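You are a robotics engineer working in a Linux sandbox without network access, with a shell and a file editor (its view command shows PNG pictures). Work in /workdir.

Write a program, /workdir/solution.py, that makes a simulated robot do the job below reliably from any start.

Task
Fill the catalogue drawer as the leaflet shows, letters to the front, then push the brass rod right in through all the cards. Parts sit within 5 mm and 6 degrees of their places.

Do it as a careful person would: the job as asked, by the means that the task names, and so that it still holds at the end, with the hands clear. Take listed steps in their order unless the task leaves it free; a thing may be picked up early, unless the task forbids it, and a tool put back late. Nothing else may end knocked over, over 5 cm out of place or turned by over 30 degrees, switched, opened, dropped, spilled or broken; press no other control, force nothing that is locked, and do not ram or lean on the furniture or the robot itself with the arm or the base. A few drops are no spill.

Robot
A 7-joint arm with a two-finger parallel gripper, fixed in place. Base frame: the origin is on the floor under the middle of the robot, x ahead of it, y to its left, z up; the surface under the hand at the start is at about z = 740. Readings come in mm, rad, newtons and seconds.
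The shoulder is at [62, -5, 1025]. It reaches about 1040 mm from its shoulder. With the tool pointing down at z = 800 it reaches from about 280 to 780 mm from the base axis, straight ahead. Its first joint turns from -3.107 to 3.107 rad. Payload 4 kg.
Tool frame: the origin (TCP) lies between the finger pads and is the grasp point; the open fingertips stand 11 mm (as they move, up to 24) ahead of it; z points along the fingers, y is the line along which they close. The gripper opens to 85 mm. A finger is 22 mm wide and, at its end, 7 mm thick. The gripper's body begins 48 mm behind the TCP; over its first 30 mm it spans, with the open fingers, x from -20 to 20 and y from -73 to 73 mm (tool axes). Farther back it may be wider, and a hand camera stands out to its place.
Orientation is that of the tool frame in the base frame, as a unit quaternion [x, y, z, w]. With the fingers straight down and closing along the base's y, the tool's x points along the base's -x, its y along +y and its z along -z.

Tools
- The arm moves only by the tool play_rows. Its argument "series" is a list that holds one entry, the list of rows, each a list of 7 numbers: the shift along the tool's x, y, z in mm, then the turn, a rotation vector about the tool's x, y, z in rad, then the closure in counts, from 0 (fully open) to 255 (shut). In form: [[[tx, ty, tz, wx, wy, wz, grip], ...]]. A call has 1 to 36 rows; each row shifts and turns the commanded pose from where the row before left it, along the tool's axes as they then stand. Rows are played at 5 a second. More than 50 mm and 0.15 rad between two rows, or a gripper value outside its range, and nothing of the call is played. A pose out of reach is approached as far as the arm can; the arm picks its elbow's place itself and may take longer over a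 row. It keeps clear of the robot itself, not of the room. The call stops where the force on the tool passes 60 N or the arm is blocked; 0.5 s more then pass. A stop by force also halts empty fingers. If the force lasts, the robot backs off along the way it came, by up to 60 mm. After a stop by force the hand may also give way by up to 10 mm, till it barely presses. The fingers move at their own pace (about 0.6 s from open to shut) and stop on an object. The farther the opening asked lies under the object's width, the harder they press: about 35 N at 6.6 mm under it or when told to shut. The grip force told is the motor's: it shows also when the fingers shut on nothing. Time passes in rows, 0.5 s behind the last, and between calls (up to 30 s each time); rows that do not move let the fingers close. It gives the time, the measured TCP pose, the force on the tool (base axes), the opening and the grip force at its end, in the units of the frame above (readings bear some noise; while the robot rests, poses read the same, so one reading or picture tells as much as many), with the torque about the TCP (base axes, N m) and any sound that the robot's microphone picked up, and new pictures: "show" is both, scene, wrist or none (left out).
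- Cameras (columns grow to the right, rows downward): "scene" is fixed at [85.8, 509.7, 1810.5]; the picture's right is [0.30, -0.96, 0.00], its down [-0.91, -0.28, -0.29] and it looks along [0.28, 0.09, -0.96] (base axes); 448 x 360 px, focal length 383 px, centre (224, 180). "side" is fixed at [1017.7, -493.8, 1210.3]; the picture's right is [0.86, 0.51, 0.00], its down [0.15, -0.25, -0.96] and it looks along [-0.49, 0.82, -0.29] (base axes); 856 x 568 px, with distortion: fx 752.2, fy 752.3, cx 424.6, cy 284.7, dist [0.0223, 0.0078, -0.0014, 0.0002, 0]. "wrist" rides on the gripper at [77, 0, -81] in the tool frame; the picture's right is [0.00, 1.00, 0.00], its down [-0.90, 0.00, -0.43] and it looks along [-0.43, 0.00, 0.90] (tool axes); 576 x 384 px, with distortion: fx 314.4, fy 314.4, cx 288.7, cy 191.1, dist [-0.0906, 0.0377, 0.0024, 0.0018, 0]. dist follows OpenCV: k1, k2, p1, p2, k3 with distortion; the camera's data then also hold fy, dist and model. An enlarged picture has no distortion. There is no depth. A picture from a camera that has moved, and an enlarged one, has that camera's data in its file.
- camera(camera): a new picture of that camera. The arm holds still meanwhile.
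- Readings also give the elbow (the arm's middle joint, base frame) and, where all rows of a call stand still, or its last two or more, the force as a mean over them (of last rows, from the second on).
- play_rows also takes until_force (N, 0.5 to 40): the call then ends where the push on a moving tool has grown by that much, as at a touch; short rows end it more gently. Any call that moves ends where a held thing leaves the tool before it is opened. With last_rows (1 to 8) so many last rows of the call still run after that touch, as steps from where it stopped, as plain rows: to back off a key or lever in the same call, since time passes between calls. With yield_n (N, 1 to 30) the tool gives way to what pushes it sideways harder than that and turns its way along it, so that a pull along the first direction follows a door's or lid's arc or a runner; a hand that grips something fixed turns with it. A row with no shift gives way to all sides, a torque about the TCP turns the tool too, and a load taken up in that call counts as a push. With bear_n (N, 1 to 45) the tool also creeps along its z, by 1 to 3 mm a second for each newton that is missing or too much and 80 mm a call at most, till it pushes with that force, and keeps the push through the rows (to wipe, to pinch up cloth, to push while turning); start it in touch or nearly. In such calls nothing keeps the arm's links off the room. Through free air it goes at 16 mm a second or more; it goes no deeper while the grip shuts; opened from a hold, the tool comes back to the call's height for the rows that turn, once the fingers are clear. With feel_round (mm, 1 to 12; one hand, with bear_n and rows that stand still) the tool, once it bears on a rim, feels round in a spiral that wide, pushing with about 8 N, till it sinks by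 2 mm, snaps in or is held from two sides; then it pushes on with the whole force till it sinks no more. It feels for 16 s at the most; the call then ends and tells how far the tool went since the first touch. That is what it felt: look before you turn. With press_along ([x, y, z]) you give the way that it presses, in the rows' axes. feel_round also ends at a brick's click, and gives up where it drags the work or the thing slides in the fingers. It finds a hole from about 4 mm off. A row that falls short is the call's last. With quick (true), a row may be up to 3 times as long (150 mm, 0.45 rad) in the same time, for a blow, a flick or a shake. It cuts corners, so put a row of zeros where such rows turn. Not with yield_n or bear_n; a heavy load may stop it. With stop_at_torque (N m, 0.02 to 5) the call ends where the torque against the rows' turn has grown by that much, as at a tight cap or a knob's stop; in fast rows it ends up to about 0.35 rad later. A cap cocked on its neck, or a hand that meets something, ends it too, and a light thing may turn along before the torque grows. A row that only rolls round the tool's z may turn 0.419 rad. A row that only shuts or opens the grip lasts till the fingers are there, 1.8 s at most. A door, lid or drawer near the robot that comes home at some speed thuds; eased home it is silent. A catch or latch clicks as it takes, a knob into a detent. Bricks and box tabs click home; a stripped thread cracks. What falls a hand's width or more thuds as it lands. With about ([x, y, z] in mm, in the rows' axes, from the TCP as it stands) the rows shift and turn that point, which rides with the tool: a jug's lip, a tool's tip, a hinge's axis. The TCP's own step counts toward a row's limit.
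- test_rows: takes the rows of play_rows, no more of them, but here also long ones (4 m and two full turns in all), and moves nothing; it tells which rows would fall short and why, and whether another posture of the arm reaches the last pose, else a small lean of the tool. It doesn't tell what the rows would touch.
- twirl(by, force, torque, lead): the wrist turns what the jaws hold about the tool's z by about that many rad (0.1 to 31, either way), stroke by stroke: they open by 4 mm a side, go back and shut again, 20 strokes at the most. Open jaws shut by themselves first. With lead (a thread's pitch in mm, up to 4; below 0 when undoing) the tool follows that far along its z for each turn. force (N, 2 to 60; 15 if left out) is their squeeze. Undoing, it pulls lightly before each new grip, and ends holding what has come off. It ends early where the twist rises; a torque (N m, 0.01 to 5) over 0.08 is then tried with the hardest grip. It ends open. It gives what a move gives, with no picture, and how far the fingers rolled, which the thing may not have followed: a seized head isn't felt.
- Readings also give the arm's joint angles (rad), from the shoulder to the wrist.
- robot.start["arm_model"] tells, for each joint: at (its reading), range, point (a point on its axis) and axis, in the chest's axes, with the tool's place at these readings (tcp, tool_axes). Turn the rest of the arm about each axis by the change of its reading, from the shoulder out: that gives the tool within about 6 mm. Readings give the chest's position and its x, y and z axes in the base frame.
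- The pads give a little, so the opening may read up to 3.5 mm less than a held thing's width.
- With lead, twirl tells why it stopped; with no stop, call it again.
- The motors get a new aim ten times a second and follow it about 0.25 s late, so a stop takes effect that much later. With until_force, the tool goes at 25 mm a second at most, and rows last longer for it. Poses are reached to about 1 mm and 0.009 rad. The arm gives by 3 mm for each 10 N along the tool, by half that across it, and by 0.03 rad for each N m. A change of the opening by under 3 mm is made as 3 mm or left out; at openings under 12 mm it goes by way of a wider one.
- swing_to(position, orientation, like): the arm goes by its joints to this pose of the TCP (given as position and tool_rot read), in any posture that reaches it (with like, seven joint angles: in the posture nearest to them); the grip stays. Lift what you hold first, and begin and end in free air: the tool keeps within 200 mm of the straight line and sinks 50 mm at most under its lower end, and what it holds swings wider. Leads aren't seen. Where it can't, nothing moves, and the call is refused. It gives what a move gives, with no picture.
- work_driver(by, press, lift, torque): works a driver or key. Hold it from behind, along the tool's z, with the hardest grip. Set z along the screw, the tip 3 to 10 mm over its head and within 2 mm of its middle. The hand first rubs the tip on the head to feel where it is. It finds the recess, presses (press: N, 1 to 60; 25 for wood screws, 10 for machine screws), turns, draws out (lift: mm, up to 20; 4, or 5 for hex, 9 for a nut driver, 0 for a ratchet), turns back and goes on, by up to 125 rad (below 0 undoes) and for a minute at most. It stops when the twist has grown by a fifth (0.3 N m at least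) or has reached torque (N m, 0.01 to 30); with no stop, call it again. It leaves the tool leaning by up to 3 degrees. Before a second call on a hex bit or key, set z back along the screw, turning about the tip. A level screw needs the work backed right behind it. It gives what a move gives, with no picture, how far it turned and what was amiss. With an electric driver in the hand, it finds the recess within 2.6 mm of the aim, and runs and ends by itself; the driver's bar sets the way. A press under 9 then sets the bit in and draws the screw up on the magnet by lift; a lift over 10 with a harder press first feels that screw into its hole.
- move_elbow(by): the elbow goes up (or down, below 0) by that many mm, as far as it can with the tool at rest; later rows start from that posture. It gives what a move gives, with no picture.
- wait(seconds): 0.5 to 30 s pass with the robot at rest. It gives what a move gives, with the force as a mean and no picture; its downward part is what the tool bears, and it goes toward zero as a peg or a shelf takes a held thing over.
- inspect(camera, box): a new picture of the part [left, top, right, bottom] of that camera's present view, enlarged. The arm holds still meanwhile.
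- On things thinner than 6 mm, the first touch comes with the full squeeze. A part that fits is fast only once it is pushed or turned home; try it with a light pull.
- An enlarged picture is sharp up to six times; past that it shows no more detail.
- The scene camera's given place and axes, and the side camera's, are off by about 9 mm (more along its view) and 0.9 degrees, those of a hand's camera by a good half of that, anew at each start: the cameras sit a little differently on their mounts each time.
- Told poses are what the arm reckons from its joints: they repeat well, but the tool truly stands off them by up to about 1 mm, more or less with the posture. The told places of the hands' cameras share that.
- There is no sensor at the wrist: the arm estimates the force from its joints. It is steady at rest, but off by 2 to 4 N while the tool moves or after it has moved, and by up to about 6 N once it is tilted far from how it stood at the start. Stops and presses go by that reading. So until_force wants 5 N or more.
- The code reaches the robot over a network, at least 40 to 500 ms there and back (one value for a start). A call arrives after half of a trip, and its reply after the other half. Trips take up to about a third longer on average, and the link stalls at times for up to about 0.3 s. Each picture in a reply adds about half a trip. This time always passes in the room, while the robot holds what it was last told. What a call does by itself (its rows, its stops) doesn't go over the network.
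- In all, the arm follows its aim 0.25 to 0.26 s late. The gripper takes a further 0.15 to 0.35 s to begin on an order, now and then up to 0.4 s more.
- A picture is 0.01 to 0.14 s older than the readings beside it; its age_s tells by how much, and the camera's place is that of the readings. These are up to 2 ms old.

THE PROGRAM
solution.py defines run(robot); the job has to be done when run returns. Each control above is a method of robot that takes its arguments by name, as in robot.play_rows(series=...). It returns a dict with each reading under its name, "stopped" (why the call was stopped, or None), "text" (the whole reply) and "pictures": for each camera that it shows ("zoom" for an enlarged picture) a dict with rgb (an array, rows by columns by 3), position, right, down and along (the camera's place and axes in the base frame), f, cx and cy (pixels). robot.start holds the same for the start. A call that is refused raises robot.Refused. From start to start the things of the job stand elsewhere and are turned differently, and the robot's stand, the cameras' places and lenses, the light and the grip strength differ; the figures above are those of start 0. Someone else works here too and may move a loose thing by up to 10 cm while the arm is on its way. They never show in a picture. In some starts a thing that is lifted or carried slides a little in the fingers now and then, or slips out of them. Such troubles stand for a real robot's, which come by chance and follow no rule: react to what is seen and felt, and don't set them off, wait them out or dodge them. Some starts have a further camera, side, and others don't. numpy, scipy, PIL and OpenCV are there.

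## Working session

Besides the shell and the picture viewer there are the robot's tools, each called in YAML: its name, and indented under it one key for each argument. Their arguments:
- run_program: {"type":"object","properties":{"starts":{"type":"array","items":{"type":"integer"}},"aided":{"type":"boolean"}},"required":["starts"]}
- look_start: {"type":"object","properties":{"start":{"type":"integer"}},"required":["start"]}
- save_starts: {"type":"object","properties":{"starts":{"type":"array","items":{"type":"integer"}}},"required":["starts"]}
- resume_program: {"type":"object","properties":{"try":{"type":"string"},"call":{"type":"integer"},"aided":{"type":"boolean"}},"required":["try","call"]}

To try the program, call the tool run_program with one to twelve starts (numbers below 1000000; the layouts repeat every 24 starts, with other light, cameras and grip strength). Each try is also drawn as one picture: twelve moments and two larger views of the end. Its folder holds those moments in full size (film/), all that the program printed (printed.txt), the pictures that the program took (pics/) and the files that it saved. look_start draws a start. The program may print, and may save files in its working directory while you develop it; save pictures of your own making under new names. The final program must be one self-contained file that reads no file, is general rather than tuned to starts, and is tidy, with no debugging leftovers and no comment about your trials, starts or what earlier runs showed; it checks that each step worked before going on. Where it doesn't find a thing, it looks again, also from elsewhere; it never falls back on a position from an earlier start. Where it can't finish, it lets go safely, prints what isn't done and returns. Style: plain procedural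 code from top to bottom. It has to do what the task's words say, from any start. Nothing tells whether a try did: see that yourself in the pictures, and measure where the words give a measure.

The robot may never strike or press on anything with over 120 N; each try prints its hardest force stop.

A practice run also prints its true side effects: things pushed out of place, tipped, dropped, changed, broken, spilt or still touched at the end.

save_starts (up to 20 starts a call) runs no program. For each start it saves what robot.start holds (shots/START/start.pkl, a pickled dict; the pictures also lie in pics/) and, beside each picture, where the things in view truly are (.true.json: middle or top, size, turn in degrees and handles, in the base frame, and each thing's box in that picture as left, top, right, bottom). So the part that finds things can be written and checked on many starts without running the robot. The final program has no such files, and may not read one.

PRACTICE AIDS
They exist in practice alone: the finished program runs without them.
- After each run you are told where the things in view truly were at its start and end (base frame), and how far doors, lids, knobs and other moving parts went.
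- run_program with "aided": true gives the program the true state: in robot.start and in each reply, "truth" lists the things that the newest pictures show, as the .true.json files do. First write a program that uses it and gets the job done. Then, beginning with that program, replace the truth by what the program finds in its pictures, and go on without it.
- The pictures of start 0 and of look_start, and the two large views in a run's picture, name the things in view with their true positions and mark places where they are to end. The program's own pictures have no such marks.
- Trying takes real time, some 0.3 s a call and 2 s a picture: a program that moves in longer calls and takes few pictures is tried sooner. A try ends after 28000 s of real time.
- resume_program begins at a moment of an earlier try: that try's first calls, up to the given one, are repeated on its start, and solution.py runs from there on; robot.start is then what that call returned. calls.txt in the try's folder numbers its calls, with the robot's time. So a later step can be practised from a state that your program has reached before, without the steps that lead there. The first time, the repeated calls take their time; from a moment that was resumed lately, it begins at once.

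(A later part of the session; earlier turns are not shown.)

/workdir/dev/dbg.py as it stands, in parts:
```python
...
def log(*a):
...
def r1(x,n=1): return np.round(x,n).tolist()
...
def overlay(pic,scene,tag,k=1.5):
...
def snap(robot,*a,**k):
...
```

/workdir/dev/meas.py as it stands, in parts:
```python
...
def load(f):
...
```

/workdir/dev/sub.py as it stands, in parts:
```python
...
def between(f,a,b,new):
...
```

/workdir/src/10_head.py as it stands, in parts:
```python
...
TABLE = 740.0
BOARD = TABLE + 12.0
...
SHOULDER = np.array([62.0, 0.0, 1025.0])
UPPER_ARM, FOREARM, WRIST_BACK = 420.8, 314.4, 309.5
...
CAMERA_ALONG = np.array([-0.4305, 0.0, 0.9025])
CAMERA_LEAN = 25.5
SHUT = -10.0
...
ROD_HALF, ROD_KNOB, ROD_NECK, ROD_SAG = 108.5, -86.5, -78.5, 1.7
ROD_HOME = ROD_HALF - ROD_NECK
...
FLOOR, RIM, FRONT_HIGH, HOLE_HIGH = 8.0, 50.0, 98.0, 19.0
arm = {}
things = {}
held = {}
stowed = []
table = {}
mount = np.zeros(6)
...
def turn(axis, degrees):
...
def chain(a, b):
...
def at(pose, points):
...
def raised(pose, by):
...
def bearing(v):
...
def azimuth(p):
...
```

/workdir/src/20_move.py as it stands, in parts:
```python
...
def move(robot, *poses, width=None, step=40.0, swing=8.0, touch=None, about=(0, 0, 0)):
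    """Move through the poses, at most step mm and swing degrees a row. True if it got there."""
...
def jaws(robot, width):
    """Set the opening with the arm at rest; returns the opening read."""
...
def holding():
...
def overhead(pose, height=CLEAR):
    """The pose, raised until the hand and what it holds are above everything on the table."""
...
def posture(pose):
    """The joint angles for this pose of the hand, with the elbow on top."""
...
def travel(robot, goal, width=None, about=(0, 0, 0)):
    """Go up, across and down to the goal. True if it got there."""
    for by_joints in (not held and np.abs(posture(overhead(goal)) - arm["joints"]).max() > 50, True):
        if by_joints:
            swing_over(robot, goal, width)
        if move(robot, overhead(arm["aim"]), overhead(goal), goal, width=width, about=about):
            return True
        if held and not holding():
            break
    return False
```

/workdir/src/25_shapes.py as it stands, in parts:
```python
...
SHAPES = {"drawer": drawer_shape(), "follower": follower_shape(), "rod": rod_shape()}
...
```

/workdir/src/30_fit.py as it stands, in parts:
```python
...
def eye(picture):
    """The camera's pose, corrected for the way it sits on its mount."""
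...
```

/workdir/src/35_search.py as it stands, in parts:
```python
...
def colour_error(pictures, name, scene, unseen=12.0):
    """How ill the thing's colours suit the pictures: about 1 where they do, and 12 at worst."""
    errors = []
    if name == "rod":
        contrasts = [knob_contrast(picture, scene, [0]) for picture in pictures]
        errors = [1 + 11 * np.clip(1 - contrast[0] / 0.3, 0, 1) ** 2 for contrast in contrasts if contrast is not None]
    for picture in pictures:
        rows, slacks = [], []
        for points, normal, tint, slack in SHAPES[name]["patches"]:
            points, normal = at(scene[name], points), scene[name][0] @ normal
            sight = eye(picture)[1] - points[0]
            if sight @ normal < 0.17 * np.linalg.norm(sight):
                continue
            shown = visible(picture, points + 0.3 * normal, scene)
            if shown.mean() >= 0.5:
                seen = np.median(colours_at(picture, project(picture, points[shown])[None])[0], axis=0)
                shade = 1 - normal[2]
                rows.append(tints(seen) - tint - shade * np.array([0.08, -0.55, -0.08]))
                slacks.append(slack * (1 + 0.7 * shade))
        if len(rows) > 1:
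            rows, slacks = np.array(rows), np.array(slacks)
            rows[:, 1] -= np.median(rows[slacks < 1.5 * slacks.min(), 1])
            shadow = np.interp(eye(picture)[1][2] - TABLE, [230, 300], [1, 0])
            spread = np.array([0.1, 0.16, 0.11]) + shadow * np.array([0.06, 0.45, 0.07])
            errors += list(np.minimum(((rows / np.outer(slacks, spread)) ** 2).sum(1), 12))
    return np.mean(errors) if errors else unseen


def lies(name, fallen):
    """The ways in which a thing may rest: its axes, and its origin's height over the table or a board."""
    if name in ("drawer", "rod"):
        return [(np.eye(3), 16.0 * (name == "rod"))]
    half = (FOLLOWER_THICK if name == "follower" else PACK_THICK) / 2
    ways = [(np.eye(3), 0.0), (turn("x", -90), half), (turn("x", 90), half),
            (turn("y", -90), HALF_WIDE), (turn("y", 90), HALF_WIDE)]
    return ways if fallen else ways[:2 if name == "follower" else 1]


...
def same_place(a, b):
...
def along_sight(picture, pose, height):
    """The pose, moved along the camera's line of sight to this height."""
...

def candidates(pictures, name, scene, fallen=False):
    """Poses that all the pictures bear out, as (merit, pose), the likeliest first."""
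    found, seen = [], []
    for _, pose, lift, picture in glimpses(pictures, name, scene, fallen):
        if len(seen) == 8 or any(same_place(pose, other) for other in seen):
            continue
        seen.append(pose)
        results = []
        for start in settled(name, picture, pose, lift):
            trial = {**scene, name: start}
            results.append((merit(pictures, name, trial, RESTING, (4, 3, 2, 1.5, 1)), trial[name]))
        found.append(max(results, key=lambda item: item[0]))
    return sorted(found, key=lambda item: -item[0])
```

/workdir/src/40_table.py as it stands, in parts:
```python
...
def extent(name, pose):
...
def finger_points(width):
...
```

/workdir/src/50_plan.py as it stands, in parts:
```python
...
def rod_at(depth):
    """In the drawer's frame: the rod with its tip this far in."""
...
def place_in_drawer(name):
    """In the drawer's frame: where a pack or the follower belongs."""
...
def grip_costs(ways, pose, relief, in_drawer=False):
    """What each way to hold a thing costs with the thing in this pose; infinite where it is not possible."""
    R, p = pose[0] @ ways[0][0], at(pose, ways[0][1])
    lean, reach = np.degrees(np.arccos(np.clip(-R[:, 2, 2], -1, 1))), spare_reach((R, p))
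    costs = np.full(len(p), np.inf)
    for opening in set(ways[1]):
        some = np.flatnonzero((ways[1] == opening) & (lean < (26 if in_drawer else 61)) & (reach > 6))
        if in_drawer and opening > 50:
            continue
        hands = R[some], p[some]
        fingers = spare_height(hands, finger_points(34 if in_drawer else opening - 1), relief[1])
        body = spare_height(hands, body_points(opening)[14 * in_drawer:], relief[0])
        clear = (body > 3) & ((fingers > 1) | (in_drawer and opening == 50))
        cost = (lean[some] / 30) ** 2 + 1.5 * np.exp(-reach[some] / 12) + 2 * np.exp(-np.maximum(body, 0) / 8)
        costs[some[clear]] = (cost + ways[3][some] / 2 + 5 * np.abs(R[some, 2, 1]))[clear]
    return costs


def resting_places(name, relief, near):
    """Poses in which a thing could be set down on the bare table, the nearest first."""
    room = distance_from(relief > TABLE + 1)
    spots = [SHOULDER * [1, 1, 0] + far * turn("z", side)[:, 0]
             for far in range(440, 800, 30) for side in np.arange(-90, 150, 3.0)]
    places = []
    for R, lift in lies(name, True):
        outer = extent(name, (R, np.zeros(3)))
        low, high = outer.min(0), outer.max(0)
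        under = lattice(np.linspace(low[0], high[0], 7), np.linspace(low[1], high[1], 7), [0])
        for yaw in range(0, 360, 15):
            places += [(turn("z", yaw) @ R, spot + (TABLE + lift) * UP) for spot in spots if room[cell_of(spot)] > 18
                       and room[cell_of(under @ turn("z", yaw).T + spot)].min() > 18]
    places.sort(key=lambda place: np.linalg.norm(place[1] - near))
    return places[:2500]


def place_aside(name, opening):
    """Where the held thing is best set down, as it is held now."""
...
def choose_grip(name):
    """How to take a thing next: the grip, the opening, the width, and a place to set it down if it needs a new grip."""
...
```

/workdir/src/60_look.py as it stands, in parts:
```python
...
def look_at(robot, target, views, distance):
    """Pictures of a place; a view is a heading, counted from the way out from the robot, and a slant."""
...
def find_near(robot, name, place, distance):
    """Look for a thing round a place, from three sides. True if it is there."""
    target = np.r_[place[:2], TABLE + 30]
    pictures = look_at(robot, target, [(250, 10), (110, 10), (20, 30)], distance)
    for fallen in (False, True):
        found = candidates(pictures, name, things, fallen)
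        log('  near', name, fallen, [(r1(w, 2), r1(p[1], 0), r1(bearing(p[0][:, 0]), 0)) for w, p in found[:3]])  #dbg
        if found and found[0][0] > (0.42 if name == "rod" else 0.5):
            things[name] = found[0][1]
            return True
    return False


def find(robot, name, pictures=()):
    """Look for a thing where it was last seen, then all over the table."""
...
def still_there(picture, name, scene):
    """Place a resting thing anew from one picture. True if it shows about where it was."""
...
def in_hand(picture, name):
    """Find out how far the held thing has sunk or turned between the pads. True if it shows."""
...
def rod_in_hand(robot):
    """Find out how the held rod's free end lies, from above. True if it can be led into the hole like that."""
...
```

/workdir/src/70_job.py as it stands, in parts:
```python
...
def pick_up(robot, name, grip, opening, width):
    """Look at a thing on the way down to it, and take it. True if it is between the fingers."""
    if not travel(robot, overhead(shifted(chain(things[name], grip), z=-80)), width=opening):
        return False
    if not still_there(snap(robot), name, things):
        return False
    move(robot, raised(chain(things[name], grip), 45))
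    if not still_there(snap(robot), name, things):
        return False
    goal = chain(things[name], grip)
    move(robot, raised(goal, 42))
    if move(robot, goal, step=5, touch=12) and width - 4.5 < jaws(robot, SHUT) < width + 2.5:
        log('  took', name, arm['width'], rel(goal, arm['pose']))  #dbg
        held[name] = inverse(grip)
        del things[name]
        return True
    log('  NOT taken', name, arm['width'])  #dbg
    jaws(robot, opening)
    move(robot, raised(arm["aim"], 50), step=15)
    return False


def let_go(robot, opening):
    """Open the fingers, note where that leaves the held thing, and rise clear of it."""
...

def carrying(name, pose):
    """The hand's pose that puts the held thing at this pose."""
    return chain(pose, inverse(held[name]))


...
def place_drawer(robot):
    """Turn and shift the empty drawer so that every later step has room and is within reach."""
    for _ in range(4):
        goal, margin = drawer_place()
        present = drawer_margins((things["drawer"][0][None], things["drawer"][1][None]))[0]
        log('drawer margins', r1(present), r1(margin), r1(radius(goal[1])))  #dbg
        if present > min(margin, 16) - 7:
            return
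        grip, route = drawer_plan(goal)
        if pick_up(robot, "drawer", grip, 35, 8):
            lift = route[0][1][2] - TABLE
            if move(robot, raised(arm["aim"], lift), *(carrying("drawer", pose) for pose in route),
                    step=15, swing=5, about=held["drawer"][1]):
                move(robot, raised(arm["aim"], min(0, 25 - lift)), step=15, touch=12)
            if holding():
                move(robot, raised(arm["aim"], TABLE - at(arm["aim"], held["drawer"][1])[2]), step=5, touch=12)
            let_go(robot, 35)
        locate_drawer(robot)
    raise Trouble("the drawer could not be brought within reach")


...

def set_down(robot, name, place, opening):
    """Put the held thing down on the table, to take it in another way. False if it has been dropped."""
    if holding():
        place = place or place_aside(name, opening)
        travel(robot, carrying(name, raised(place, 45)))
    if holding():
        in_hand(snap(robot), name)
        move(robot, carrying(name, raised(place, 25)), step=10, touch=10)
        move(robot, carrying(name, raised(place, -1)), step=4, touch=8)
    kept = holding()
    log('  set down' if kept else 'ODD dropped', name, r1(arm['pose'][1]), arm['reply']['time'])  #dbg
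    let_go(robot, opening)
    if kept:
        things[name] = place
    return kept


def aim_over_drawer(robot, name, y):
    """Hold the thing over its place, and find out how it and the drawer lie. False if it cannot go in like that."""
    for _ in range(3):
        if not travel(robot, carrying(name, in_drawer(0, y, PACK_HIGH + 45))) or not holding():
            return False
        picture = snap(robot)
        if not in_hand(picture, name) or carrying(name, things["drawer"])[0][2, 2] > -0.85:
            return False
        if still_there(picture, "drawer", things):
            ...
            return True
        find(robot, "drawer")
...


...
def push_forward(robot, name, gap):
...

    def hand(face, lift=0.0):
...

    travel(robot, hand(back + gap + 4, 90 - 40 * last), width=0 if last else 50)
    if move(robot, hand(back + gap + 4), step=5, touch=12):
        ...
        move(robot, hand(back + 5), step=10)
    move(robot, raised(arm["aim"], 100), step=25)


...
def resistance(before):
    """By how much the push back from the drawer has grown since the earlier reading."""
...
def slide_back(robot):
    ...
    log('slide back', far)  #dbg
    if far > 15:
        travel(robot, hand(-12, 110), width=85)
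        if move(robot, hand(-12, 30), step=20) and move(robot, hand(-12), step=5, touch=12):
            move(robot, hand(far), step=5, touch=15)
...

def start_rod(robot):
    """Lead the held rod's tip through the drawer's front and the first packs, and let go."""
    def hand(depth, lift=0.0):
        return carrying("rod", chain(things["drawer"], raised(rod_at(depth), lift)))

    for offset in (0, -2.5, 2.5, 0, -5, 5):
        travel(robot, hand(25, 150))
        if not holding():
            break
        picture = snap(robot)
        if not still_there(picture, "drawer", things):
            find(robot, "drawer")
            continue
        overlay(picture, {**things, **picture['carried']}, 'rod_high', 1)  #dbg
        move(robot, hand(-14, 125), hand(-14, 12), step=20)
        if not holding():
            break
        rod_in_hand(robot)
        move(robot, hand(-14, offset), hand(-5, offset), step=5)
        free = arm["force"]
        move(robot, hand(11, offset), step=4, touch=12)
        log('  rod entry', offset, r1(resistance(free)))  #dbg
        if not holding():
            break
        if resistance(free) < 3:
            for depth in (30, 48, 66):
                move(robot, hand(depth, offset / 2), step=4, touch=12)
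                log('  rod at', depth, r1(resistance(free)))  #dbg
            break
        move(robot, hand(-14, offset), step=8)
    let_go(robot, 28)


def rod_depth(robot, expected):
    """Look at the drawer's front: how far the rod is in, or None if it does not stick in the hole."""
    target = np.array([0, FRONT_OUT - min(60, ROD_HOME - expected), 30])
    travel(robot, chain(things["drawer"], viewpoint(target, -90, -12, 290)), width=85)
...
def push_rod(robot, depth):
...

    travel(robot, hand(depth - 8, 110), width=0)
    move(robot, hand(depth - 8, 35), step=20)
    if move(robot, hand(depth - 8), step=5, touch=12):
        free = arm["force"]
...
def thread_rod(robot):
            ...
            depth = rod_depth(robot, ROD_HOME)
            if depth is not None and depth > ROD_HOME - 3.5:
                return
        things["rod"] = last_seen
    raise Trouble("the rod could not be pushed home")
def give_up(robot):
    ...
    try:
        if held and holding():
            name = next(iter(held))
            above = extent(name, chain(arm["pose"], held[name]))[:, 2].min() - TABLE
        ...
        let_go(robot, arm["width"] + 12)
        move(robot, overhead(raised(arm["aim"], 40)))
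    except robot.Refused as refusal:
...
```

```bash
cd /workdir && python - <<'E'
from dev.sub import *
between('70_job.py','def start_rod','def rod_depth','''def start_rod(robot):
    """Lead the held rod's tip through the drawer's front and the first packs, and let go. True if it went in."""
    def hand(depth, lift=0.0):
        return carrying("rod", chain(things["drawer"], raised(rod_at(depth), lift)))

    for offset in (0, -2.5, 2.5, 0, -5, 5):
        if not travel(robot, hand(25, 150)) or not holding():
            break
        picture = snap(robot)
        if not still_there(picture, "drawer", things):
            find(robot, "drawer")
            continue
        overlay(picture, {**things, **picture['carried']}, 'rod_high', 1)  #dbg
        if not move(robot, hand(-14, 125), hand(-14, 40), step=20) or not move(robot, hand(-14, 12), step=5, touch=12):
            break
        if not rod_in_hand(robot) or at(hand(0), CAMERA_FOOT)[2] < TABLE + FRONT_HIGH + 2:
            break
        move(robot, hand(-14, offset), hand(-5, offset), step=5, touch=12)
        free = arm["force"]
        move(robot, hand(11, offset), step=4, touch=12)
        log('  rod entry', offset, r1(resistance(free)))  #dbg
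        if not holding():
            break
        if resistance(free) < 3:
            for depth in (30, 48, 66):
                move(robot, hand(depth, offset / 2), step=4, touch=12)
                log('  rod at', depth, r1(resistance(free)))  #dbg
            let_go(robot, 28)
            return True
        move(robot, hand(-14, offset), step=8)
    log('ODD rod laid down', holding())  #dbg
    lay_down(robot, 28)
    return False


''')
between('70_job.py','def carrying','def carrying','') if False else None
sub('70_job.py','''def carrying(name, pose):''','''def lay_down(robot, opening):
    """Lower what the hand holds, just where it is, until it rests on something, and let go."""
    if held and holding():
        points = np.vstack([finger_points(opening), *(extent(name, held[name]) for name in held)])
        move(robot, raised(arm["aim"], TABLE - at(arm["aim"], points)[:, 2].min()), step=5, touch=8)
    let_go(robot, opening)


def carrying(name, pose):''')
sub('70_job.py','''            if holding():
                move(robot, raised(arm["aim"], TABLE - at(arm["aim"], held["drawer"][1])[2]), step=5, touch=12)
            let_go(robot, 35)
''','''            lay_down(robot, 35)
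''')
between('70_job.py','        if held and holding():\n            name = next','        move(robot, overhead(raised','''        lay_down(robot, arm["width"] + 12)
''')
sub('10_head.py','''CAMERA_LEAN = 25.5''','''CAMERA_FOOT = np.array([60.0, 0.0, -68.0])
CAMERA_LEAN = 25.5''')
sub('70_job.py','''    if move(robot, goal, step=5, touch=12) and width - 4.5 < jaws(robot, SHUT) < width + 2.5:
''','''    if not move(robot, goal, step=5, touch=12):
        move(robot, raised(arm["aim"], 1.5))
    if np.linalg.norm(arm["pose"][1] - goal[1]) < 5 and width - 4.5 < jaws(robot, SHUT) < width + 2.5:
''')
between('70_job.py','def set_down','def aim_over_drawer','''def set_down(robot, name, place, opening):
    """Put the held thing down on the table, to take it in another way. False if it has been dropped."""
    for _ in range(3):
        if not holding():
            break
        place = place or place_aside(name, opening)
        if travel(robot, carrying(name, raised(place, 45))):
            in_hand(snap(robot), name)
            move(robot, carrying(name, raised(place, 25)), step=10, touch=10)
            move(robot, carrying(name, raised(place, -1)), step=4, touch=8)
            break
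        table["tried"].append(place[1])
        place = None
    kept = holding() and same_place(place or things["drawer"], chain(arm["pose"], held[name]))
    log('  set down' if kept else 'ODD dropped', name, r1(arm['pose'][1]), arm['reply']['time'])  #dbg
    if kept:
        let_go(robot, opening)
        things[name] = place
    else:
        lay_down(robot, opening)
    return kept


''')
sub('50_plan.py','''             for far in range(440, 800, 30) for side in np.arange(-90, 150, 3.0)]
''','''             for far in range(440, 800, 30) for side in np.arange(-90, 150, 3.0)]
    spots = [spot for spot in spots if all(np.linalg.norm(spot[:2] - place[:2]) > 70 for place in table["tried"])]
''')
sub('10_head.py','table = {}','table = {"tried": []}')
sub('50_plan.py','''        costs[some[clear]] = (cost + ways[3][some] / 2 + 5 * np.abs(R[some, 2, 1]))[clear]
''','''        wrist = hands[1] - WRIST_BACK * hands[0][:, :, 2] - SHOULDER
        cost += np.maximum(np.abs(bearing(wrist.T)) - 80, 0) / 6
        costs[some[clear]] = (cost + ways[3][some] / 2 + 5 * np.abs(R[some, 2, 1]))[clear]
''')
between('70_job.py','    travel(robot, hand(back + gap + 4, 90','    move(robot, raised(arm["aim"], 100), step=25)','''    if not travel(robot, hand(back + gap + 4, 90 - 40 * last), width=0 if last else 50):
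        return
    if move(robot, hand(back + gap + 4), step=5, touch=12):
        move(robot, hand(back - 1.5), step=3)
        move(robot, hand(back + 5), step=10)
''')
sub('70_job.py','''    if far > 15:
        travel(robot, hand(-12, 110), width=85)
''','''    if far > 15 and travel(robot, hand(-12, 110), width=85):
''')
sub('70_job.py','''    travel(robot, hand(depth - 8, 110), width=0)
    move(robot, hand(depth - 8, 35), step=20)
''','''    if not travel(robot, hand(depth - 8, 110), width=0) or not move(robot, hand(depth - 8, 35), step=20):
        return
''')
sub('70_job.py','''        start_rod(robot)
        last_seen = things.pop("rod")
''','''        if not start_rod(robot):
            continue
        last_seen = things.pop("rod")
''')
sub('70_job.py','''            if depth is not None and depth > ROD_HOME - 3.5:
                return''','''            if depth is not None and depth > ROD_HOME - 3.5:
                stowed.append("rod")
                return''')
# rod: rests first, lying when fallen; wide stereo
sub('35_search.py','''    if name in ("drawer", "rod"):
        return [(np.eye(3), 16.0 * (name == "rod"))]
''','''    if name == "drawer":
        return [(np.eye(3), 0.0)]
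    if name == "rod":
        return [(np.eye(3), 16.0), (turn("x", -ROD_SAG), 5.2)][:1 + fallen]
''')
between('35_search.py','    if name == "rod":\n        lying = pose','def candidates','''    grounds = (TABLE,) if name == "drawer" else (BOARD,) if name == "rod" and lift > 10 else (TABLE, BOARD)
    return [along_sight(picture, pose, ground + lift) for ground in grounds]


''')
sub('60_look.py','''    pictures = look_at(robot, target, [(250, 10), (110, 10), (20, 30)], distance)
''','''    slant = 28 if name == "rod" else 10
    pictures = look_at(robot, target, [(250, slant), (110, slant), (20, 30)], distance)
''')
E
./mk dev/dbg.py
cat > dev/t22.py <<'E'
exec(open('dev/off.py').read())
for r in ('023_start33','023_start35','023_start38'):
    s=pickle.load(open(f'runs/{r}/state_follower.pkl','rb')); things.clear(); things.update(s['things']); table.update(s['table']); stowed[:]=s['stowed']; SHAPES['drawer']['boxes']=s['boxes']
    print(r,r1(things['follower'][1],0),r1(azimuth(things['follower'][1]),0))
    for k in range(4):
        g,o,w,rest=choose_grip('follower')
        print('    wrist az',[r1(posture(chain(q,g)),0) for q in (things['follower'],rest or chain(things['drawer'],place_in_drawer('follower')))])
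        if not rest: break
        things['follower']=rest
E
python dev/t22.py
```

```text
023_start33 [-45.0, 627.0, 755.0] 100.0
[0]   grip follower cost 8.6 22.3 inf open 85.0 lean 35.0 rest ([316.0, 663.0, 802.0], [0.7, -0.7, 0.0])
    wrist az [[114.0, 47.0, 0.0, 106.0, -78.0, -19.0, 49.0], [79.0, 48.0, 0.0, 105.0, -53.0, -35.0, -154.0]]
[0]   grip follower cost 2.3 6.9 inf open 58.0 lean 45.0 rest ([326.0, 594.0, 740.0], [0.0, 0.0, 1.0])
    wrist az [[45.0, 66.0, 0.0, 57.0, -50.0, 68.0, 114.0], [69.0, 46.0, 0.0, 111.0, -17.0, -23.0, -171.0]]
[0]   grip follower cost 0.0 0.0 0.0 open 45.0 lean 0.0 rest None
    wrist az [[66.0, 57.0, 0.0, 52.0, -0.0, 71.0, 84.0], [51.0, 51.0, 0.0, 62.0, 0.0, 67.0, -14.0]]
023_start35 [68.0, 747.0, 755.0] 90.0
[0]   grip follower cost 7.9 22.9 inf open 85.0 lean 35.0 rest ([412.0, 686.0, 802.0], [0.5, -0.9, 0.0])
    wrist az [[107.0, 78.0, 0.0, 29.0, 37.0, 71.0, -93.0], [75.0, 55.0, 0.0, 86.0, 98.0, 36.0, 51.0]]
[0]   grip follower cost 1.8 8.2 inf open 58.0 lean 40.0 rest ([447.0, 667.0, 740.0], [0.0, 0.0, 1.0])
    wrist az [[43.0, 66.0, 0.0, 51.0, -46.0, 61.0, -81.0], [78.0, 73.0, 0.0, 45.0, 56.0, 64.0, -105.0]]
[0]   grip follower cost 0.5 0.3 0.3 open 45.0 lean 15.0 rest None
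    wrist az [[58.0, 65.0, 0.0, 36.0, -5.0, 65.0, 18.0], [58.0, 45.0, 0.0, 78.0, 12.0, 45.0, -41.0]]
023_start38 [148.0, 747.0, 755.0] 83.0
[0]   grip follower cost 6.4 21.7 inf open 85.0 lean 35.0 rest ([412.0, 686.0, 802.0], [0.5, -0.9, 0.0])
    wrist az [[101.0, 77.0, 0.0, 33.0, 37.0, 67.0, -92.0], [75.0, 55.0, 0.0, 86.0, 98.0, 36.0, 51.0]]
[0]   grip follower cost 2.9 7.3 inf open 58.0 lean 50.0 rest ([497.0, 599.0, 740.0], [0.0, 0.0, 1.0])
    wrist az [[40.0, 68.0, 0.0, 54.0, -58.0, 63.0, 111.0], [70.0, 72.0, 0.0, 39.0, 43.0, 71.0, 80.0]]
[0]   grip follower cost 0.3 0.1 0.1 open 45.0 lean 10.0 rest None
    wrist az [[52.0, 64.0, 0.0, 36.0, -4.0, 70.0, 24.0], [50.0, 47.0, 0.0, 73.0, 4.0, 51.0, -18.0]]
```

```bash
cd /workdir && python - <<'E'
from dev.sub import *
sub('20_move.py','''    for by_joints in (not held and np.abs(posture(overhead(goal)) - arm["joints"]).max() > 50, True):
''','''    far = np.abs(posture(overhead(goal)) - arm["joints"]).max() > 50
    for by_joints in (far and (not held or goal[0][:, 2] @ arm["aim"][0][:, 2] < 0.8), True):
''')
E
./mk dev/dbg.py
```

```text
(no output)
```

run_program:
  starts: [39,40,41,42,43,44,45,46,47,48,54,57]
  aided: true

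```text
start 39: the program ran to its end; ended at 236 s after 92 calls; force stops 0; side effects: none; picture: runs/024_start39/film.png
truly, at the start (base frame, mm): catalogue drawer middle [341.0, 584.0, 789.0], turned -50.0 degrees; red card pack middle [396.0, 337.0, 797.0], turned -45.0 degrees; yellow card pack middle [27.0, 576.0, 797.0], turned -40.0 degrees; green card pack middle [449.0, 390.0, 797.0], turned -45.0 degrees; blue card pack middle [124.0, 691.0, 797.0], turned -40.0 degrees; pink card pack middle [343.0, 284.0, 797.0], turned -45.0 degrees; grey card pack middle [75.0, 633.0, 797.0], turned -40.0 degrees; follower block middle [-22.0, 749.0, 802.0], turned -77.0 degrees; brass rod middle [513.0, 276.0, 768.0], turned -45.0 degrees; card and rod board middle [424.0, 308.0, 756.0], turned -45.0 degrees
truly, at the end (base frame, mm): catalogue drawer middle [268.0, 523.0, 789.0], turned -37.0 degrees; red card pack middle [285.0, 507.0, 810.0], turned -106.0 degrees; yellow card pack middle [27.0, 576.0, 797.0], turned -40.0 degrees; green card pack middle [449.0, 390.0, 797.0], turned -45.0 degrees; blue card pack middle [124.0, 691.0, 797.0], turned -40.0 degrees; pink card pack middle [343.0, 284.0, 797.0], turned -45.0 degrees; grey card pack middle [75.0, 633.0, 797.0], turned -40.0 degrees; follower block middle [-22.0, 749.0, 802.0], turned -77.0 degrees; brass rod middle [513.0, 276.0, 768.0], turned -45.0 degrees; card and rod board middle [424.0, 308.0, 756.0], turned -45.0 degrees; card board middle [45.0, 659.0, 755.0], turned -40.0 degrees; catalogue leaflet middle [586.0, 648.0, 873.0], turned -46.0 degrees
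Stopped: the drawer cannot be made out under the hand. Not in place: red, yellow, green, blue, pink, grey, follower, rod

start 40: the program ran to its end; ended at 722 s after 386 calls; force stops 0; side effects: none; picture: runs/024_start40/film.png
truly, at the start (base frame, mm): catalogue drawer middle [379.0, 581.0, 789.0], turned -43.0 degrees; red card pack middle [469.0, 336.0, 797.0], turned -46.0 degrees; yellow card pack middle [99.0, 599.0, 797.0], turned -47.0 degrees; green card pack middle [523.0, 388.0, 797.0], turned -46.0 degrees; blue card pack middle [210.0, 701.0, 797.0], turned -47.0 degrees; pink card pack middle [414.0, 284.0, 797.0], turned -46.0 degrees; grey card pack middle [154.0, 650.0, 797.0], turned -47.0 degrees; follower block middle [123.0, 813.0, 802.0], turned -108.0 degrees; brass rod middle [585.0, 273.0, 768.0], turned -46.0 degrees; card and rod board middle [496.0, 307.0, 756.0], turned -46.0 degrees
truly, at the end (base frame, mm): catalogue drawer middle [412.0, 591.0, 789.0], turned -44.0 degrees; red card pack middle [364.0, 541.0, 793.0], turned -44.0 degrees; yellow card pack middle [379.0, 557.0, 793.0], turned -44.0 degrees; green card pack middle [396.0, 573.0, 793.0], turned -43.0 degrees; blue card pack middle [411.0, 589.0, 793.0], turned -43.0 degrees; pink card pack middle [425.0, 605.0, 793.0], turned -43.0 degrees; grey card pack middle [441.0, 620.0, 793.0], turned -43.0 degrees; follower block middle [459.0, 640.0, 798.0], turned 137.0 degrees; brass rod middle [403.0, 580.0, 758.0], turned -44.0 degrees; card and rod board middle [496.0, 307.0, 756.0], turned -46.0 degrees; card board middle [127.0, 679.0, 755.0], turned -47.0 degrees; catalogue leaflet middle [609.0, 758.0, 873.0], turned -61.0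 degrees
The drawer is filled and the rod is home.

start 41: the program ran to its end; ended at 788 s after 378 calls; force stops 0; side effects: none; picture: runs/024_start41/film.png
truly, at the start (base frame, mm): catalogue drawer middle [483.0, 568.0, 789.0], turned -52.0 degrees; red card pack middle [537.0, 342.0, 797.0], turned -38.0 degrees; yellow card pack middle [188.0, 568.0, 797.0], turned -41.0 degrees; green card pack middle [584.0, 400.0, 797.0], turned -38.0 degrees; blue card pack middle [285.0, 682.0, 797.0], turned -41.0 degrees; pink card pack middle [491.0, 283.0, 797.0], turned -38.0 degrees; grey card pack middle [236.0, 625.0, 797.0], turned -41.0 degrees; follower block middle [83.0, 803.0, 755.0], turned -109.0 degrees; brass rod middle [661.0, 295.0, 768.0], turned -38.0 degrees; card board middle [206.0, 651.0, 755.0], turned -41.0 degrees
truly, at the end (base frame, mm): catalogue drawer middle [469.0, 563.0, 789.0], turned -46.0 degrees; red card pack middle [419.0, 515.0, 793.0], turned -46.0 degrees; yellow card pack middle [435.0, 530.0, 793.0], turned -46.0 degrees; green card pack middle [451.0, 546.0, 793.0], turned -46.0 degrees; blue card pack middle [467.0, 561.0, 793.0], turned -46.0 degrees; pink card pack middle [483.0, 576.0, 793.0], turned -46.0 degrees; grey card pack middle [498.0, 592.0, 793.0], turned -46.0 degrees; follower block middle [517.0, 611.0, 798.0], turned 134.0 degrees; brass rod middle [458.0, 553.0, 758.0], turned -45.0 degrees; card board middle [206.0, 651.0, 755.0], turned -41.0 degrees; card and rod board middle [569.0, 317.0, 756.0], turned -38.0 degrees
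The drawer is filled and the rod is home.

start 42: the program ran to its end; ended at 232 s after 107 calls; force stops 0; side effects: none; picture: runs/024_start42/film.png
truly, at the start (base frame, mm): catalogue drawer middle [479.0, 578.0, 789.0], turned -39.0 degrees; red card pack middle [543.0, 316.0, 797.0], turned -23.0 degrees; yellow card pack middle [187.0, 581.0, 797.0], turned -45.0 degrees; green card pack middle [572.0, 385.0, 797.0], turned -23.0 degrees; blue card pack middle [293.0, 687.0, 797.0], turned -45.0 degrees; pink card pack middle [514.0, 247.0, 797.0], turned -23.0 degrees; grey card pack middle [240.0, 634.0, 797.0], turned -45.0 degrees; follower block middle [130.0, 734.0, 802.0], turned 33.0 degrees; brass rod middle [674.0, 305.0, 768.0], turned -23.0 degrees; card board middle [212.0, 662.0, 755.0], turned -45.0 degrees
truly, at the end (base frame, mm): catalogue drawer middle [370.0, 477.0, 789.0], turned -49.0 degrees; red card pack middle [317.0, 431.0, 793.0], turned -49.0 degrees; yellow card pack middle [403.0, 488.0, 810.0], turned -108.0 degrees; green card pack middle [572.0, 385.0, 797.0], turned -23.0 degrees; blue card pack middle [293.0, 687.0, 797.0], turned -45.0 degrees; pink card pack middle [514.0, 247.0, 797.0], turned -23.0 degrees; grey card pack middle [240.0, 634.0, 797.0], turned -45.0 degrees; follower block middle [130.0, 734.0, 802.0], turned 33.0 degrees; brass rod middle [674.0, 305.0, 768.0], turned -23.0 degrees; card and rod board middle [580.0, 301.0, 756.0], turned -23.0 degrees; card board middle [212.0, 662.0, 755.0], turned -45.0 degrees
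Stopped: the drawer cannot be made out under the hand. Not in place: yellow, green, blue, pink, grey, follower, rod

start 43: the program ran to its end; ended at 239 s after 106 calls; force stops 0; side effects: none; picture: runs/024_start43/film.png
truly, at the start (base frame, mm): catalogue drawer middle [459.0, 590.0, 789.0], turned -36.0 degrees; red card pack middle [518.0, 361.0, 797.0], turned -40.0 degrees; yellow card pack middle [136.0, 612.0, 797.0], turned -47.0 degrees; green card pack middle [566.0, 419.0, 797.0], turned -40.0 degrees; blue card pack middle [246.0, 714.0, 797.0], turned -47.0 degrees; pink card pack middle [470.0, 303.0, 797.0], turned -40.0 degrees; grey card pack middle [191.0, 663.0, 797.0], turned -47.0 degrees; follower block middle [46.0, 699.0, 802.0], turned 15.0 degrees; brass rod middle [641.0, 312.0, 768.0], turned -40.0 degrees
truly, at the end (base frame, mm): catalogue drawer middle [344.0, 491.0, 789.0], turned -46.0 degrees; red card pack middle [294.0, 444.0, 793.0], turned -46.0 degrees; yellow card pack middle [354.0, 481.0, 810.0], turned -147.0 degrees; green card pack middle [566.0, 419.0, 797.0], turned -40.0 degrees; blue card pack middle [246.0, 714.0, 797.0], turned -47.0 degrees; pink card pack middle [470.0, 303.0, 797.0], turned -40.0 degrees; grey card pack middle [191.0, 663.0, 797.0], turned -47.0 degrees; follower block middle [46.0, 699.0, 802.0], turned 15.0 degrees; brass rod middle [641.0, 312.0, 768.0], turned -40.0 degrees; card and rod board middle [549.0, 335.0, 756.0], turned -40.0 degrees; card board middle [164.0, 692.0, 755.0], turned -47.0 degrees
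Stopped: the drawer cannot be made out under the hand. Not in place: yellow, green, blue, pink, grey, follower, rod

start 44: the program ran to its end; ended at 633 s after 319 calls; force stops 0; side effects: none; picture: runs/024_start44/film.png
truly, at the start (base frame, mm): catalogue drawer middle [568.0, 508.0, 789.0], turned -38.0 degrees; red card pack middle [608.0, 266.0, 797.0], turned -45.0 degrees; yellow card pack middle [250.0, 516.0, 797.0], turned -41.0 degrees; green card pack middle [661.0, 319.0, 797.0], turned -45.0 degrees; blue card pack middle [349.0, 629.0, 797.0], turned -41.0 degrees; pink card pack middle [555.0, 213.0, 797.0], turned -45.0 degrees; grey card pack middle [299.0, 573.0, 797.0], turned -41.0 degrees; follower block middle [124.0, 611.0, 802.0], turned -154.0 degrees; brass rod middle [725.0, 206.0, 768.0], turned -45.0 degrees; card board middle [269.0, 599.0, 755.0], turned -41.0 degrees
truly, at the end (base frame, mm): catalogue drawer middle [582.0, 487.0, 789.0], turned -60.0 degrees; red card pack middle [521.0, 453.0, 793.0], turned -60.0 degrees; yellow card pack middle [540.0, 463.0, 793.0], turned -60.0 degrees; green card pack middle [561.0, 474.0, 793.0], turned -60.0 degrees; blue card pack middle [580.0, 486.0, 793.0], turned -60.0 degrees; pink card pack middle [599.0, 496.0, 793.0], turned -60.0 degrees; grey card pack middle [617.0, 508.0, 793.0], turned -60.0 degrees; follower block middle [641.0, 520.0, 798.0], turned 120.0 degrees; brass rod middle [569.0, 480.0, 758.0], turned -60.0 degrees; card and rod board middle [637.0, 237.0, 756.0], turned -45.0 degrees; card board middle [269.0, 599.0, 755.0], turned -41.0 degrees; catalogue leaflet middle [743.0, 676.0, 873.0], turned -43.0 degrees
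The drawer is filled and the rod is home.

start 45: the program ran to its end; ended at 650 s after 354 calls; force stops 0; side effects: none; picture: runs/024_start45/film.png
truly, at the start (base frame, mm): catalogue drawer middle [336.0, 580.0, 789.0], turned -58.0 degrees; red card pack middle [395.0, 328.0, 797.0], turned -44.0 degrees; yellow card pack middle [33.0, 581.0, 797.0], turned -45.0 degrees; green card pack middle [447.0, 382.0, 797.0], turned -44.0 degrees; blue card pack middle [138.0, 688.0, 797.0], turned -45.0 degrees; pink card pack middle [342.0, 274.0, 797.0], turned -44.0 degrees; grey card pack middle [86.0, 634.0, 797.0], turned -45.0 degrees; follower block middle [-10.0, 734.0, 767.0], turned 45.0 degrees; brass rod middle [513.0, 269.0, 768.0], turned -44.0 degrees; card and rod board middle [423.0, 300.0, 756.0], turned -44.0 degrees
truly, at the end (base frame, mm): catalogue drawer middle [338.0, 602.0, 789.0], turned -38.0 degrees; red card pack middle [294.0, 547.0, 793.0], turned -38.0 degrees; yellow card pack middle [309.0, 564.0, 793.0], turned -38.0 degrees; green card pack middle [322.0, 583.0, 793.0], turned -38.0 degrees; blue card pack middle [336.0, 600.0, 793.0], turned -38.0 degrees; pink card pack middle [349.0, 618.0, 793.0], turned -38.0 degrees; grey card pack middle [364.0, 634.0, 793.0], turned -38.0 degrees; follower block middle [380.0, 655.0, 798.0], turned 142.0 degrees; brass rod middle [329.0, 590.0, 758.0], turned -38.0 degrees; card and rod board middle [424.0, 300.0, 756.0], turned -44.0 degrees; card board middle [57.0, 662.0, 755.0], turned -45.0 degrees; catalogue leaflet middle [553.0, 737.0, 873.0], turned -52.0 degrees
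The drawer is filled and the rod is home.

start 46: the program ran to its end; ended at 772 s after 322 calls; force stops 0; side effects: none; picture: runs/024_start46/film.png
truly, at the start (base frame, mm): catalogue drawer middle [321.0, 507.0, 789.0], turned -48.0 degrees; red card pack middle [400.0, 248.0, 797.0], turned -44.0 degrees; yellow card pack middle [46.0, 510.0, 797.0], turned -45.0 degrees; green card pack middle [452.0, 302.0, 797.0], turned -44.0 degrees; blue card pack middle [152.0, 616.0, 797.0], turned -45.0 degrees; pink card pack middle [348.0, 193.0, 797.0], turned -44.0 degrees; grey card pack middle [99.0, 563.0, 797.0], turned -45.0 degrees; follower block middle [-10.0, 727.0, 790.0], turned 57.0 degrees; brass rod middle [519.0, 190.0, 768.0], turned -44.0 degrees; card and rod board middle [429.0, 220.0, 756.0], turned -44.0 degrees
truly, at the end (base frame, mm): catalogue drawer middle [346.0, 498.0, 789.0], turned -51.0 degrees; red card pack middle [291.0, 455.0, 793.0], turned -51.0 degrees; yellow card pack middle [309.0, 468.0, 793.0], turned -51.0 degrees; green card pack middle [326.0, 482.0, 793.0], turned -51.0 degrees; blue card pack middle [343.0, 496.0, 793.0], turned -51.0 degrees; pink card pack middle [360.0, 510.0, 793.0], turned -51.0 degrees; grey card pack middle [378.0, 524.0, 793.0], turned -51.0 degrees; follower block middle [399.0, 541.0, 798.0], turned 129.0 degrees; brass rod middle [334.0, 489.0, 758.0], turned -51.0 degrees; card board middle [71.0, 591.0, 755.0], turned -45.0 degrees; card and rod board middle [429.0, 220.0, 756.0], turned -44.0 degrees; catalogue leaflet middle [452.0, 734.0, 873.0], turned -47.0 degrees
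The drawer is filled and the rod is home.

start 47: the program ran to its end; ended at 636 s after 343 calls; force stops 0; side effects: none; picture: runs/024_start47/film.png
truly, at the start (base frame, mm): catalogue drawer middle [322.0, 566.0, 789.0], turned -35.0 degrees; red card pack middle [398.0, 320.0, 797.0], turned -44.0 degrees; yellow card pack middle [41.0, 576.0, 797.0], turned -44.0 degrees; green card pack middle [450.0, 374.0, 797.0], turned -44.0 degrees; blue card pack middle [146.0, 683.0, 797.0], turned -44.0 degrees; pink card pack middle [345.0, 267.0, 797.0], turned -44.0 degrees; grey card pack middle [94.0, 629.0, 797.0], turned -44.0 degrees; follower block middle [136.0, 786.0, 790.0], turned 136.0 degrees; brass rod middle [515.0, 261.0, 768.0], turned -44.0 degrees; card and rod board middle [426.0, 292.0, 756.0], turned -44.0 degrees
truly, at the end (base frame, mm): catalogue drawer middle [342.0, 580.0, 789.0], turned -40.0 degrees; red card pack middle [296.0, 527.0, 793.0], turned -40.0 degrees; yellow card pack middle [311.0, 544.0, 793.0], turned -40.0 degrees; green card pack middle [325.0, 562.0, 793.0], turned -40.0 degrees; blue card pack middle [339.0, 579.0, 793.0], turned -40.0 degrees; pink card pack middle [354.0, 595.0, 793.0], turned -40.0 degrees; grey card pack middle [368.0, 612.0, 793.0], turned -40.0 degrees; follower block middle [384.0, 633.0, 798.0], turned -40.0 degrees; brass rod middle [331.0, 570.0, 758.0], turned -39.0 degrees; card and rod board middle [426.0, 292.0, 756.0], turned -44.0 degrees; card board middle [65.0, 657.0, 755.0], turned -44.0 degrees; catalogue leaflet middle [489.0, 780.0, 873.0], turned -48.0 degrees
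The drawer is filled and the rod is home.

start 48: the program ran to its end; ended at 669 s after 348 calls; force stops 0; side effects: none; picture: runs/024_start48/film.png
truly, at the start (base frame, mm): catalogue drawer middle [442.0, 554.0, 789.0], turned 154.0 degrees; red card pack middle [589.0, 354.0, 797.0], turned -41.0 degrees; yellow card pack middle [204.0, 614.0, 797.0], turned -47.0 degrees; green card pack middle [638.0, 411.0, 797.0], turned -41.0 degrees; blue card pack middle [314.0, 717.0, 797.0], turned -47.0 degrees; pink card pack middle [540.0, 298.0, 797.0], turned -41.0 degrees; grey card pack middle [259.0, 666.0, 797.0], turned -47.0 degrees; follower block middle [91.0, 819.0, 755.0], turned 30.0 degrees; brass rod middle [710.0, 303.0, 768.0], turned -41.0 degrees; card and rod board middle [619.0, 328.0, 756.0], turned -41.0 degrees
truly, at the end (base frame, mm): catalogue drawer middle [414.0, 493.0, 789.0], turned -80.0 degrees; red card pack middle [345.0, 482.0, 793.0], turned -80.0 degrees; yellow card pack middle [366.0, 486.0, 793.0], turned -80.0 degrees; green card pack middle [388.0, 489.0, 793.0], turned -80.0 degrees; blue card pack middle [410.0, 492.0, 793.0], turned -80.0 degrees; pink card pack middle [432.0, 497.0, 793.0], turned -80.0 degrees; grey card pack middle [453.0, 500.0, 793.0], turned -80.0 degrees; follower block middle [480.0, 505.0, 798.0], turned -81.0 degrees; brass rod middle [399.0, 492.0, 758.0], turned -80.0 degrees; card board middle [231.0, 695.0, 755.0], turned -47.0 degrees; card and rod board middle [619.0, 328.0, 756.0], turned -41.0 degrees
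The drawer is filled and the rod is home.

start 54: the program ran to its end; ended at 1086 s after 448 calls; force stops 0; side effects: none; picture: runs/024_start54/film.png
truly, at the start (base frame, mm): catalogue drawer middle [345.0, 427.0, 789.0], turned -45.0 degrees; red card pack middle [438.0, 231.0, 797.0], turned -34.0 degrees; yellow card pack middle [50.0, 476.0, 797.0], turned -46.0 degrees; green card pack middle [480.0, 293.0, 797.0], turned -34.0 degrees; blue card pack middle [157.0, 581.0, 797.0], turned -46.0 degrees; pink card pack middle [396.0, 168.0, 797.0], turned -34.0 degrees; grey card pack middle [103.0, 528.0, 797.0], turned -46.0 degrees; follower block middle [-38.0, 529.0, 802.0], turned 39.0 degrees; brass rod middle [565.0, 194.0, 768.0], turned -34.0 degrees; card and rod board middle [471.0, 208.0, 756.0], turned -34.0 degrees
truly, at the end (base frame, mm): catalogue drawer middle [311.0, 426.0, 789.0], turned -63.0 degrees; red card pack middle [250.0, 394.0, 793.0], turned -63.0 degrees; yellow card pack middle [269.0, 404.0, 793.0], turned -63.0 degrees; green card pack middle [288.0, 415.0, 793.0], turned -63.0 degrees; blue card pack middle [308.0, 425.0, 793.0], turned -63.0 degrees; pink card pack middle [327.0, 435.0, 793.0], turned -63.0 degrees; grey card pack middle [348.0, 445.0, 793.0], turned -63.0 degrees; follower block middle [-38.0, 529.0, 802.0], turned 39.0 degrees; brass rod middle [565.0, 194.0, 768.0], turned -34.0 degrees; card board middle [76.0, 557.0, 755.0], turned -46.0 degrees
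Stopped: the follower could not be put in its place. Not in place: follower, rod

start 57: the program ran to its end; ended at 257 s after 110 calls; force stops 0; side effects: none; picture: runs/024_start57/film.png
truly, at the start (base frame, mm): catalogue drawer middle [395.0, 503.0, 789.0], turned -21.0 degrees; red card pack middle [479.0, 247.0, 797.0], turned -44.0 degrees; yellow card pack middle [113.0, 517.0, 797.0], turned -38.0 degrees; green card pack middle [531.0, 301.0, 797.0], turned -44.0 degrees; blue card pack middle [206.0, 635.0, 797.0], turned -38.0 degrees; pink card pack middle [428.0, 193.0, 797.0], turned -44.0 degrees; grey card pack middle [159.0, 576.0, 797.0], turned -38.0 degrees; follower block middle [-93.0, 635.0, 755.0], turned 80.0 degrees; brass rod middle [598.0, 190.0, 768.0], turned -44.0 degrees; card and rod board middle [508.0, 220.0, 756.0], turned -44.0 degrees; catalogue leaflet middle [616.0, 664.0, 873.0], turned -37.0 degrees
truly, at the end (base frame, mm): catalogue drawer middle [379.0, 461.0, 789.0], turned -50.0 degrees; red card pack middle [325.0, 417.0, 793.0], turned -50.0 degrees; yellow card pack middle [361.0, 493.0, 789.0], turned -27.0 degrees; green card pack middle [531.0, 301.0, 797.0], turned -44.0 degrees; blue card pack middle [206.0, 635.0, 797.0], turned -38.0 degrees; pink card pack middle [428.0, 193.0, 797.0], turned -44.0 degrees; grey card pack middle [159.0, 576.0, 797.0], turned -38.0 degrees; follower block middle [-93.0, 635.0, 755.0], turned 80.0 degrees; brass rod middle [598.0, 190.0, 768.0], turned -44.0 degrees; card and rod board middle [508.0, 220.0, 756.0], turned -44.0 degrees; card board middle [128.0, 601.0, 755.0], turned -38.0 degrees; catalogue leaflet middle [616.0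, 664.0, 873.0], turned -37.0 degrees
Stopped: the drawer cannot be made out under the hand. Not in place: yellow, green, blue, pink, grey, follower, rod
```

```bash
cd /workdir; N=12 python dev/an.py 024_start39 024_start42 024_start43 024_start57; N=16 python dev/an.py 024_start54
```

```text
== 024_start39
  [8] stock grey [(0.57, [74, 633, 752], -39.0), (0.2, [74, 634, 752], 140.0)]
  [8] wide grey False [(0.58, [74, 633, 752]), (0.24, [358, 270, 740]), (0.22, [74, 634, 752])]
  [11] near grey False [(0.68, [74, 633, 752], -40.0), (0.34, [75, 634, 752], 140.0), (0.07, [127, 590, 
  [17] there drawer [0.24, 0.24] (0.89, 287, 8.8) ([-0.2, -0.6, 0], [0, 0, 0])
  [20] near drawer False [(0.72, [267, 523, 740], -37.0), (-0.08, [358, 309, 740], 45.0), (-0.24, [318, 48
  [21] there drawer [0.2, 0.2] (0.86, 276, 8.9) ([-0.1, -0.2, 0], [0, 0, -0])
  [24] near drawer False [(0.74, [267, 523, 740], -37.0), (0.27, [256, 509, 740], 143.0), (-0.02, [249, 53
  [25] there drawer [0.19, 0.19] (0.86, 278, 9.0) ([0.1, 0, 0], [0, 0, -0])
  [28] near drawer False [(0.72, [267, 523, 740], -37.0), (-0.05, [403, 359, 740], -135.0), (-0.05, [249, 
  [28] move short row 16 the force on the tool changed ([-7.2, -0.7, -96.3], [-0.2, -0, -0.3]) [-2.5, -0.9, 0.7] [1.63, 0.6, 0
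== 024_start42
  [14] there drawer [0.42, 0.42] (0.84, 254, 5.4) ([-0, 0.7, 0], [0, -0, -0.1])
  [20] there drawer [0.34, 0.34] (0.86, 248, 6.8) ([0, 0.7, 0], [0, -0, -0])
  [23] near drawer False [(0.65, [368, 476, 740], -49.0), (-0, [355, 464, 740], 131.0), (-0.12, [457, 37
  [24] in hand yellow 0.76 ([-0.2, -0.2, -4.9], [-0, -0.1, 0])
  [24] there drawer [0.32, 0.32] (0.83, 228, 6.7) ([0.1, 0.2, 0], [0, -0, 0])
  [27] near drawer False [(0.67, [368, 475, 740], -49.0), (0.21, [370, 507, 740], -139.0), (0.04, [378, 46
  [28] in hand yellow 0.7 ([-0.5, 0.1, -7.4], [-0, 0.3, 0])
  [28] there drawer [0.21, 0.21] (0.83, 241, 8.3) ([0.5, 0.6, 0], [0, -0, -0.2])
  [31] near drawer False [(0.62, [368, 475, 740], -49.0), (-0.01, [369, 507, 740], -139.0), (-0.12, [457, 
  [31] move short row 13 the force on the tool changed ([-7.3, 0.2, -96], [-0, -0.1, -0.1]) [0.8, -0.5, 0.8] [1.49, 0.62, 0.
== 024_start43
  [20] there drawer [0.32, 0.32] (0.88, 232, 7.4) ([-0, 0.8, -0], [0, 0, -0.1])
  [23] near drawer False [(0.74, [344, 492, 740], -46.0), (0.06, [139, 601, 740], -124.0), (0.02, [495, 33
  [24] there drawer [0.3, 0.3] (0.87, 228, 7.5) ([0.6, 0.6, 0], [0, -0, -0.2])
  [27] near drawer False [(0.74, [344, 492, 740], -46.0), (0.04, [200, 606, 740], 132.0), (-0.01, [280, 55
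  [28] there drawer [0.31, 0.31] (0.87, 228, 7.4) ([0.5, 0.7, -0], [0, -0, -0.2])
  [31] near drawer False [(0.75, [344, 491, 740], -46.0), (0.08, [139, 601, 740], -124.0), (0.01, [284, 55
  [31] move short row 15 the force on the tool changed ([-7.1, -0.6, -95.6], [0.1, -0, -0.3]) [-0.3, 0.1, -1.3] [1.56, 0.64, 0
== 024_start57
  [0] swing not possible 0 it found no way there; nothing moved [82.8, 5.8, 0, 89.2, -0.2, 85.5, 159.6]
  [15] move short row 6 the force on the tool changed ([-0.2, 0, -8.1], [-0.2, -0.1, -0.2]) [-1.3, 0, -0.5] [0.95, 0.75, -0.
  [16] in hand red 0.7 ([0.5, -0.4, -7.3], [-0, -0.2, 0.1])
  [21] there drawer [0.07, 0.07] (0.9, 222, 11.2) ([0.5, 0.3, 0], [0, 0, 0.1])
  [24] near drawer False [(0.79, [378, 460, 740], -50.0), (0.21, [365, 448, 740], 130.0), (0.03, [148, 489
  [25] there drawer [-0.18, -0.18] (0.65, 182, 11.3) ([-0.2, 0.3, 0], [0, 0, 0.1])
  [28] near drawer False [(0.8, [378, 460, 740], -50.0), (0.02, [148, 489, 740], 142.0), (-0.13, [360, 454
  [29] in hand yellow 0.82 ([-1.3, -0.2, -8], [-0, 0.7, -0])
  [29] there drawer [0.06, 0.06] (0.94, 239, 12.0) ([0.6, -0.1, 0], [0, 0, -0.1])
  [32] near drawer False [(0.79, [378, 460, 740], -50.0), (-0.01, [148, 489, 740], 142.0), (-0.02, [365, 4
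  [32] move short row 12 the force on the tool changed ([-7.6, 0, -94.7], [-0.1, -0.1, -0.2]) [0.1, -0.9, 0.1] [1.58, 0.69, 1.
== 024_start54
  [14] in hand red 0.73 ([-0.4, -0.4, -4.6], [-0.1, 0.4, 0.1])
  [14] there drawer [0.36, 0.36] (0.9, 276, 7.1) ([-0.1, -0.2, 0], [0, -0, -0.1])
  [25] move short row 5 the held thing left the tool; ([-156.3, 74.3, -18.7], [0, -0.2, -23]) [0.1, -0.3, -1.4] [0.7, 0.53, 
  [25] ODD dropped green [442.4, 320.6, 948.9] 266.7
  [28] near green False [(0.78, [479, 295, 752], -34.0), (0.36, [480, 296, 752], 146.0), (-0.11, [422, 332
  [53] there follower [-0.01, -0.01] (0.86, 70, 10.6) ([-0.4, -0, 0], [-0, 0, 0.1])
  [54] swing not possible 0 it found no way there; nothing moved [108.9, 31.1, 0, 75.7, 16.1, 70.7, -83.1]
  [54] swing not possible 0.2 it found no way there; nothing moved [98.9, 31.1, 0, 75.7, 16.1, 70.7, -83.1]
  [55] swing not possible 0 it found no way there; nothing moved [96.1, 21.4, 0, 92.4, -2.1, 62.1, -154.4]
  [56] near follower False [(0.78, [-39, 530, 752], 39.0), (0.78, [-39, 530, 752], -141.0), (0.13, [37, 49
  [57] there follower [0.04, 0.04] (0.86, 70, 9.9) ([-0, 0.1, -0], [0, -0, 0])
  [58] swing not possible 0 it found no way there; nothing moved [108.9, 31.1, 0, 75.7, 16.1, 70.7, -83.1]
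  [58] swing not possible 0.2 it found no way there; nothing moved [98.9, 31.1, 0, 75.7, 16.1, 70.7, -83.1]
  [59] swing not possible 0 it found no way there; nothing moved [96.1, 21.4, 0, 92.4, -2.1, 62.1, -154.4]
  [60] near follower False [(0.79, [-39, 530, 752], 39.0), (0.79, [-39, 530, 752], -141.0), (0.15, [-14, 4
  [61] there follower [0.09, 0.09] (0.87, 69, 9.2) ([-0, 0.3, -0], [0, -0, 0])
```

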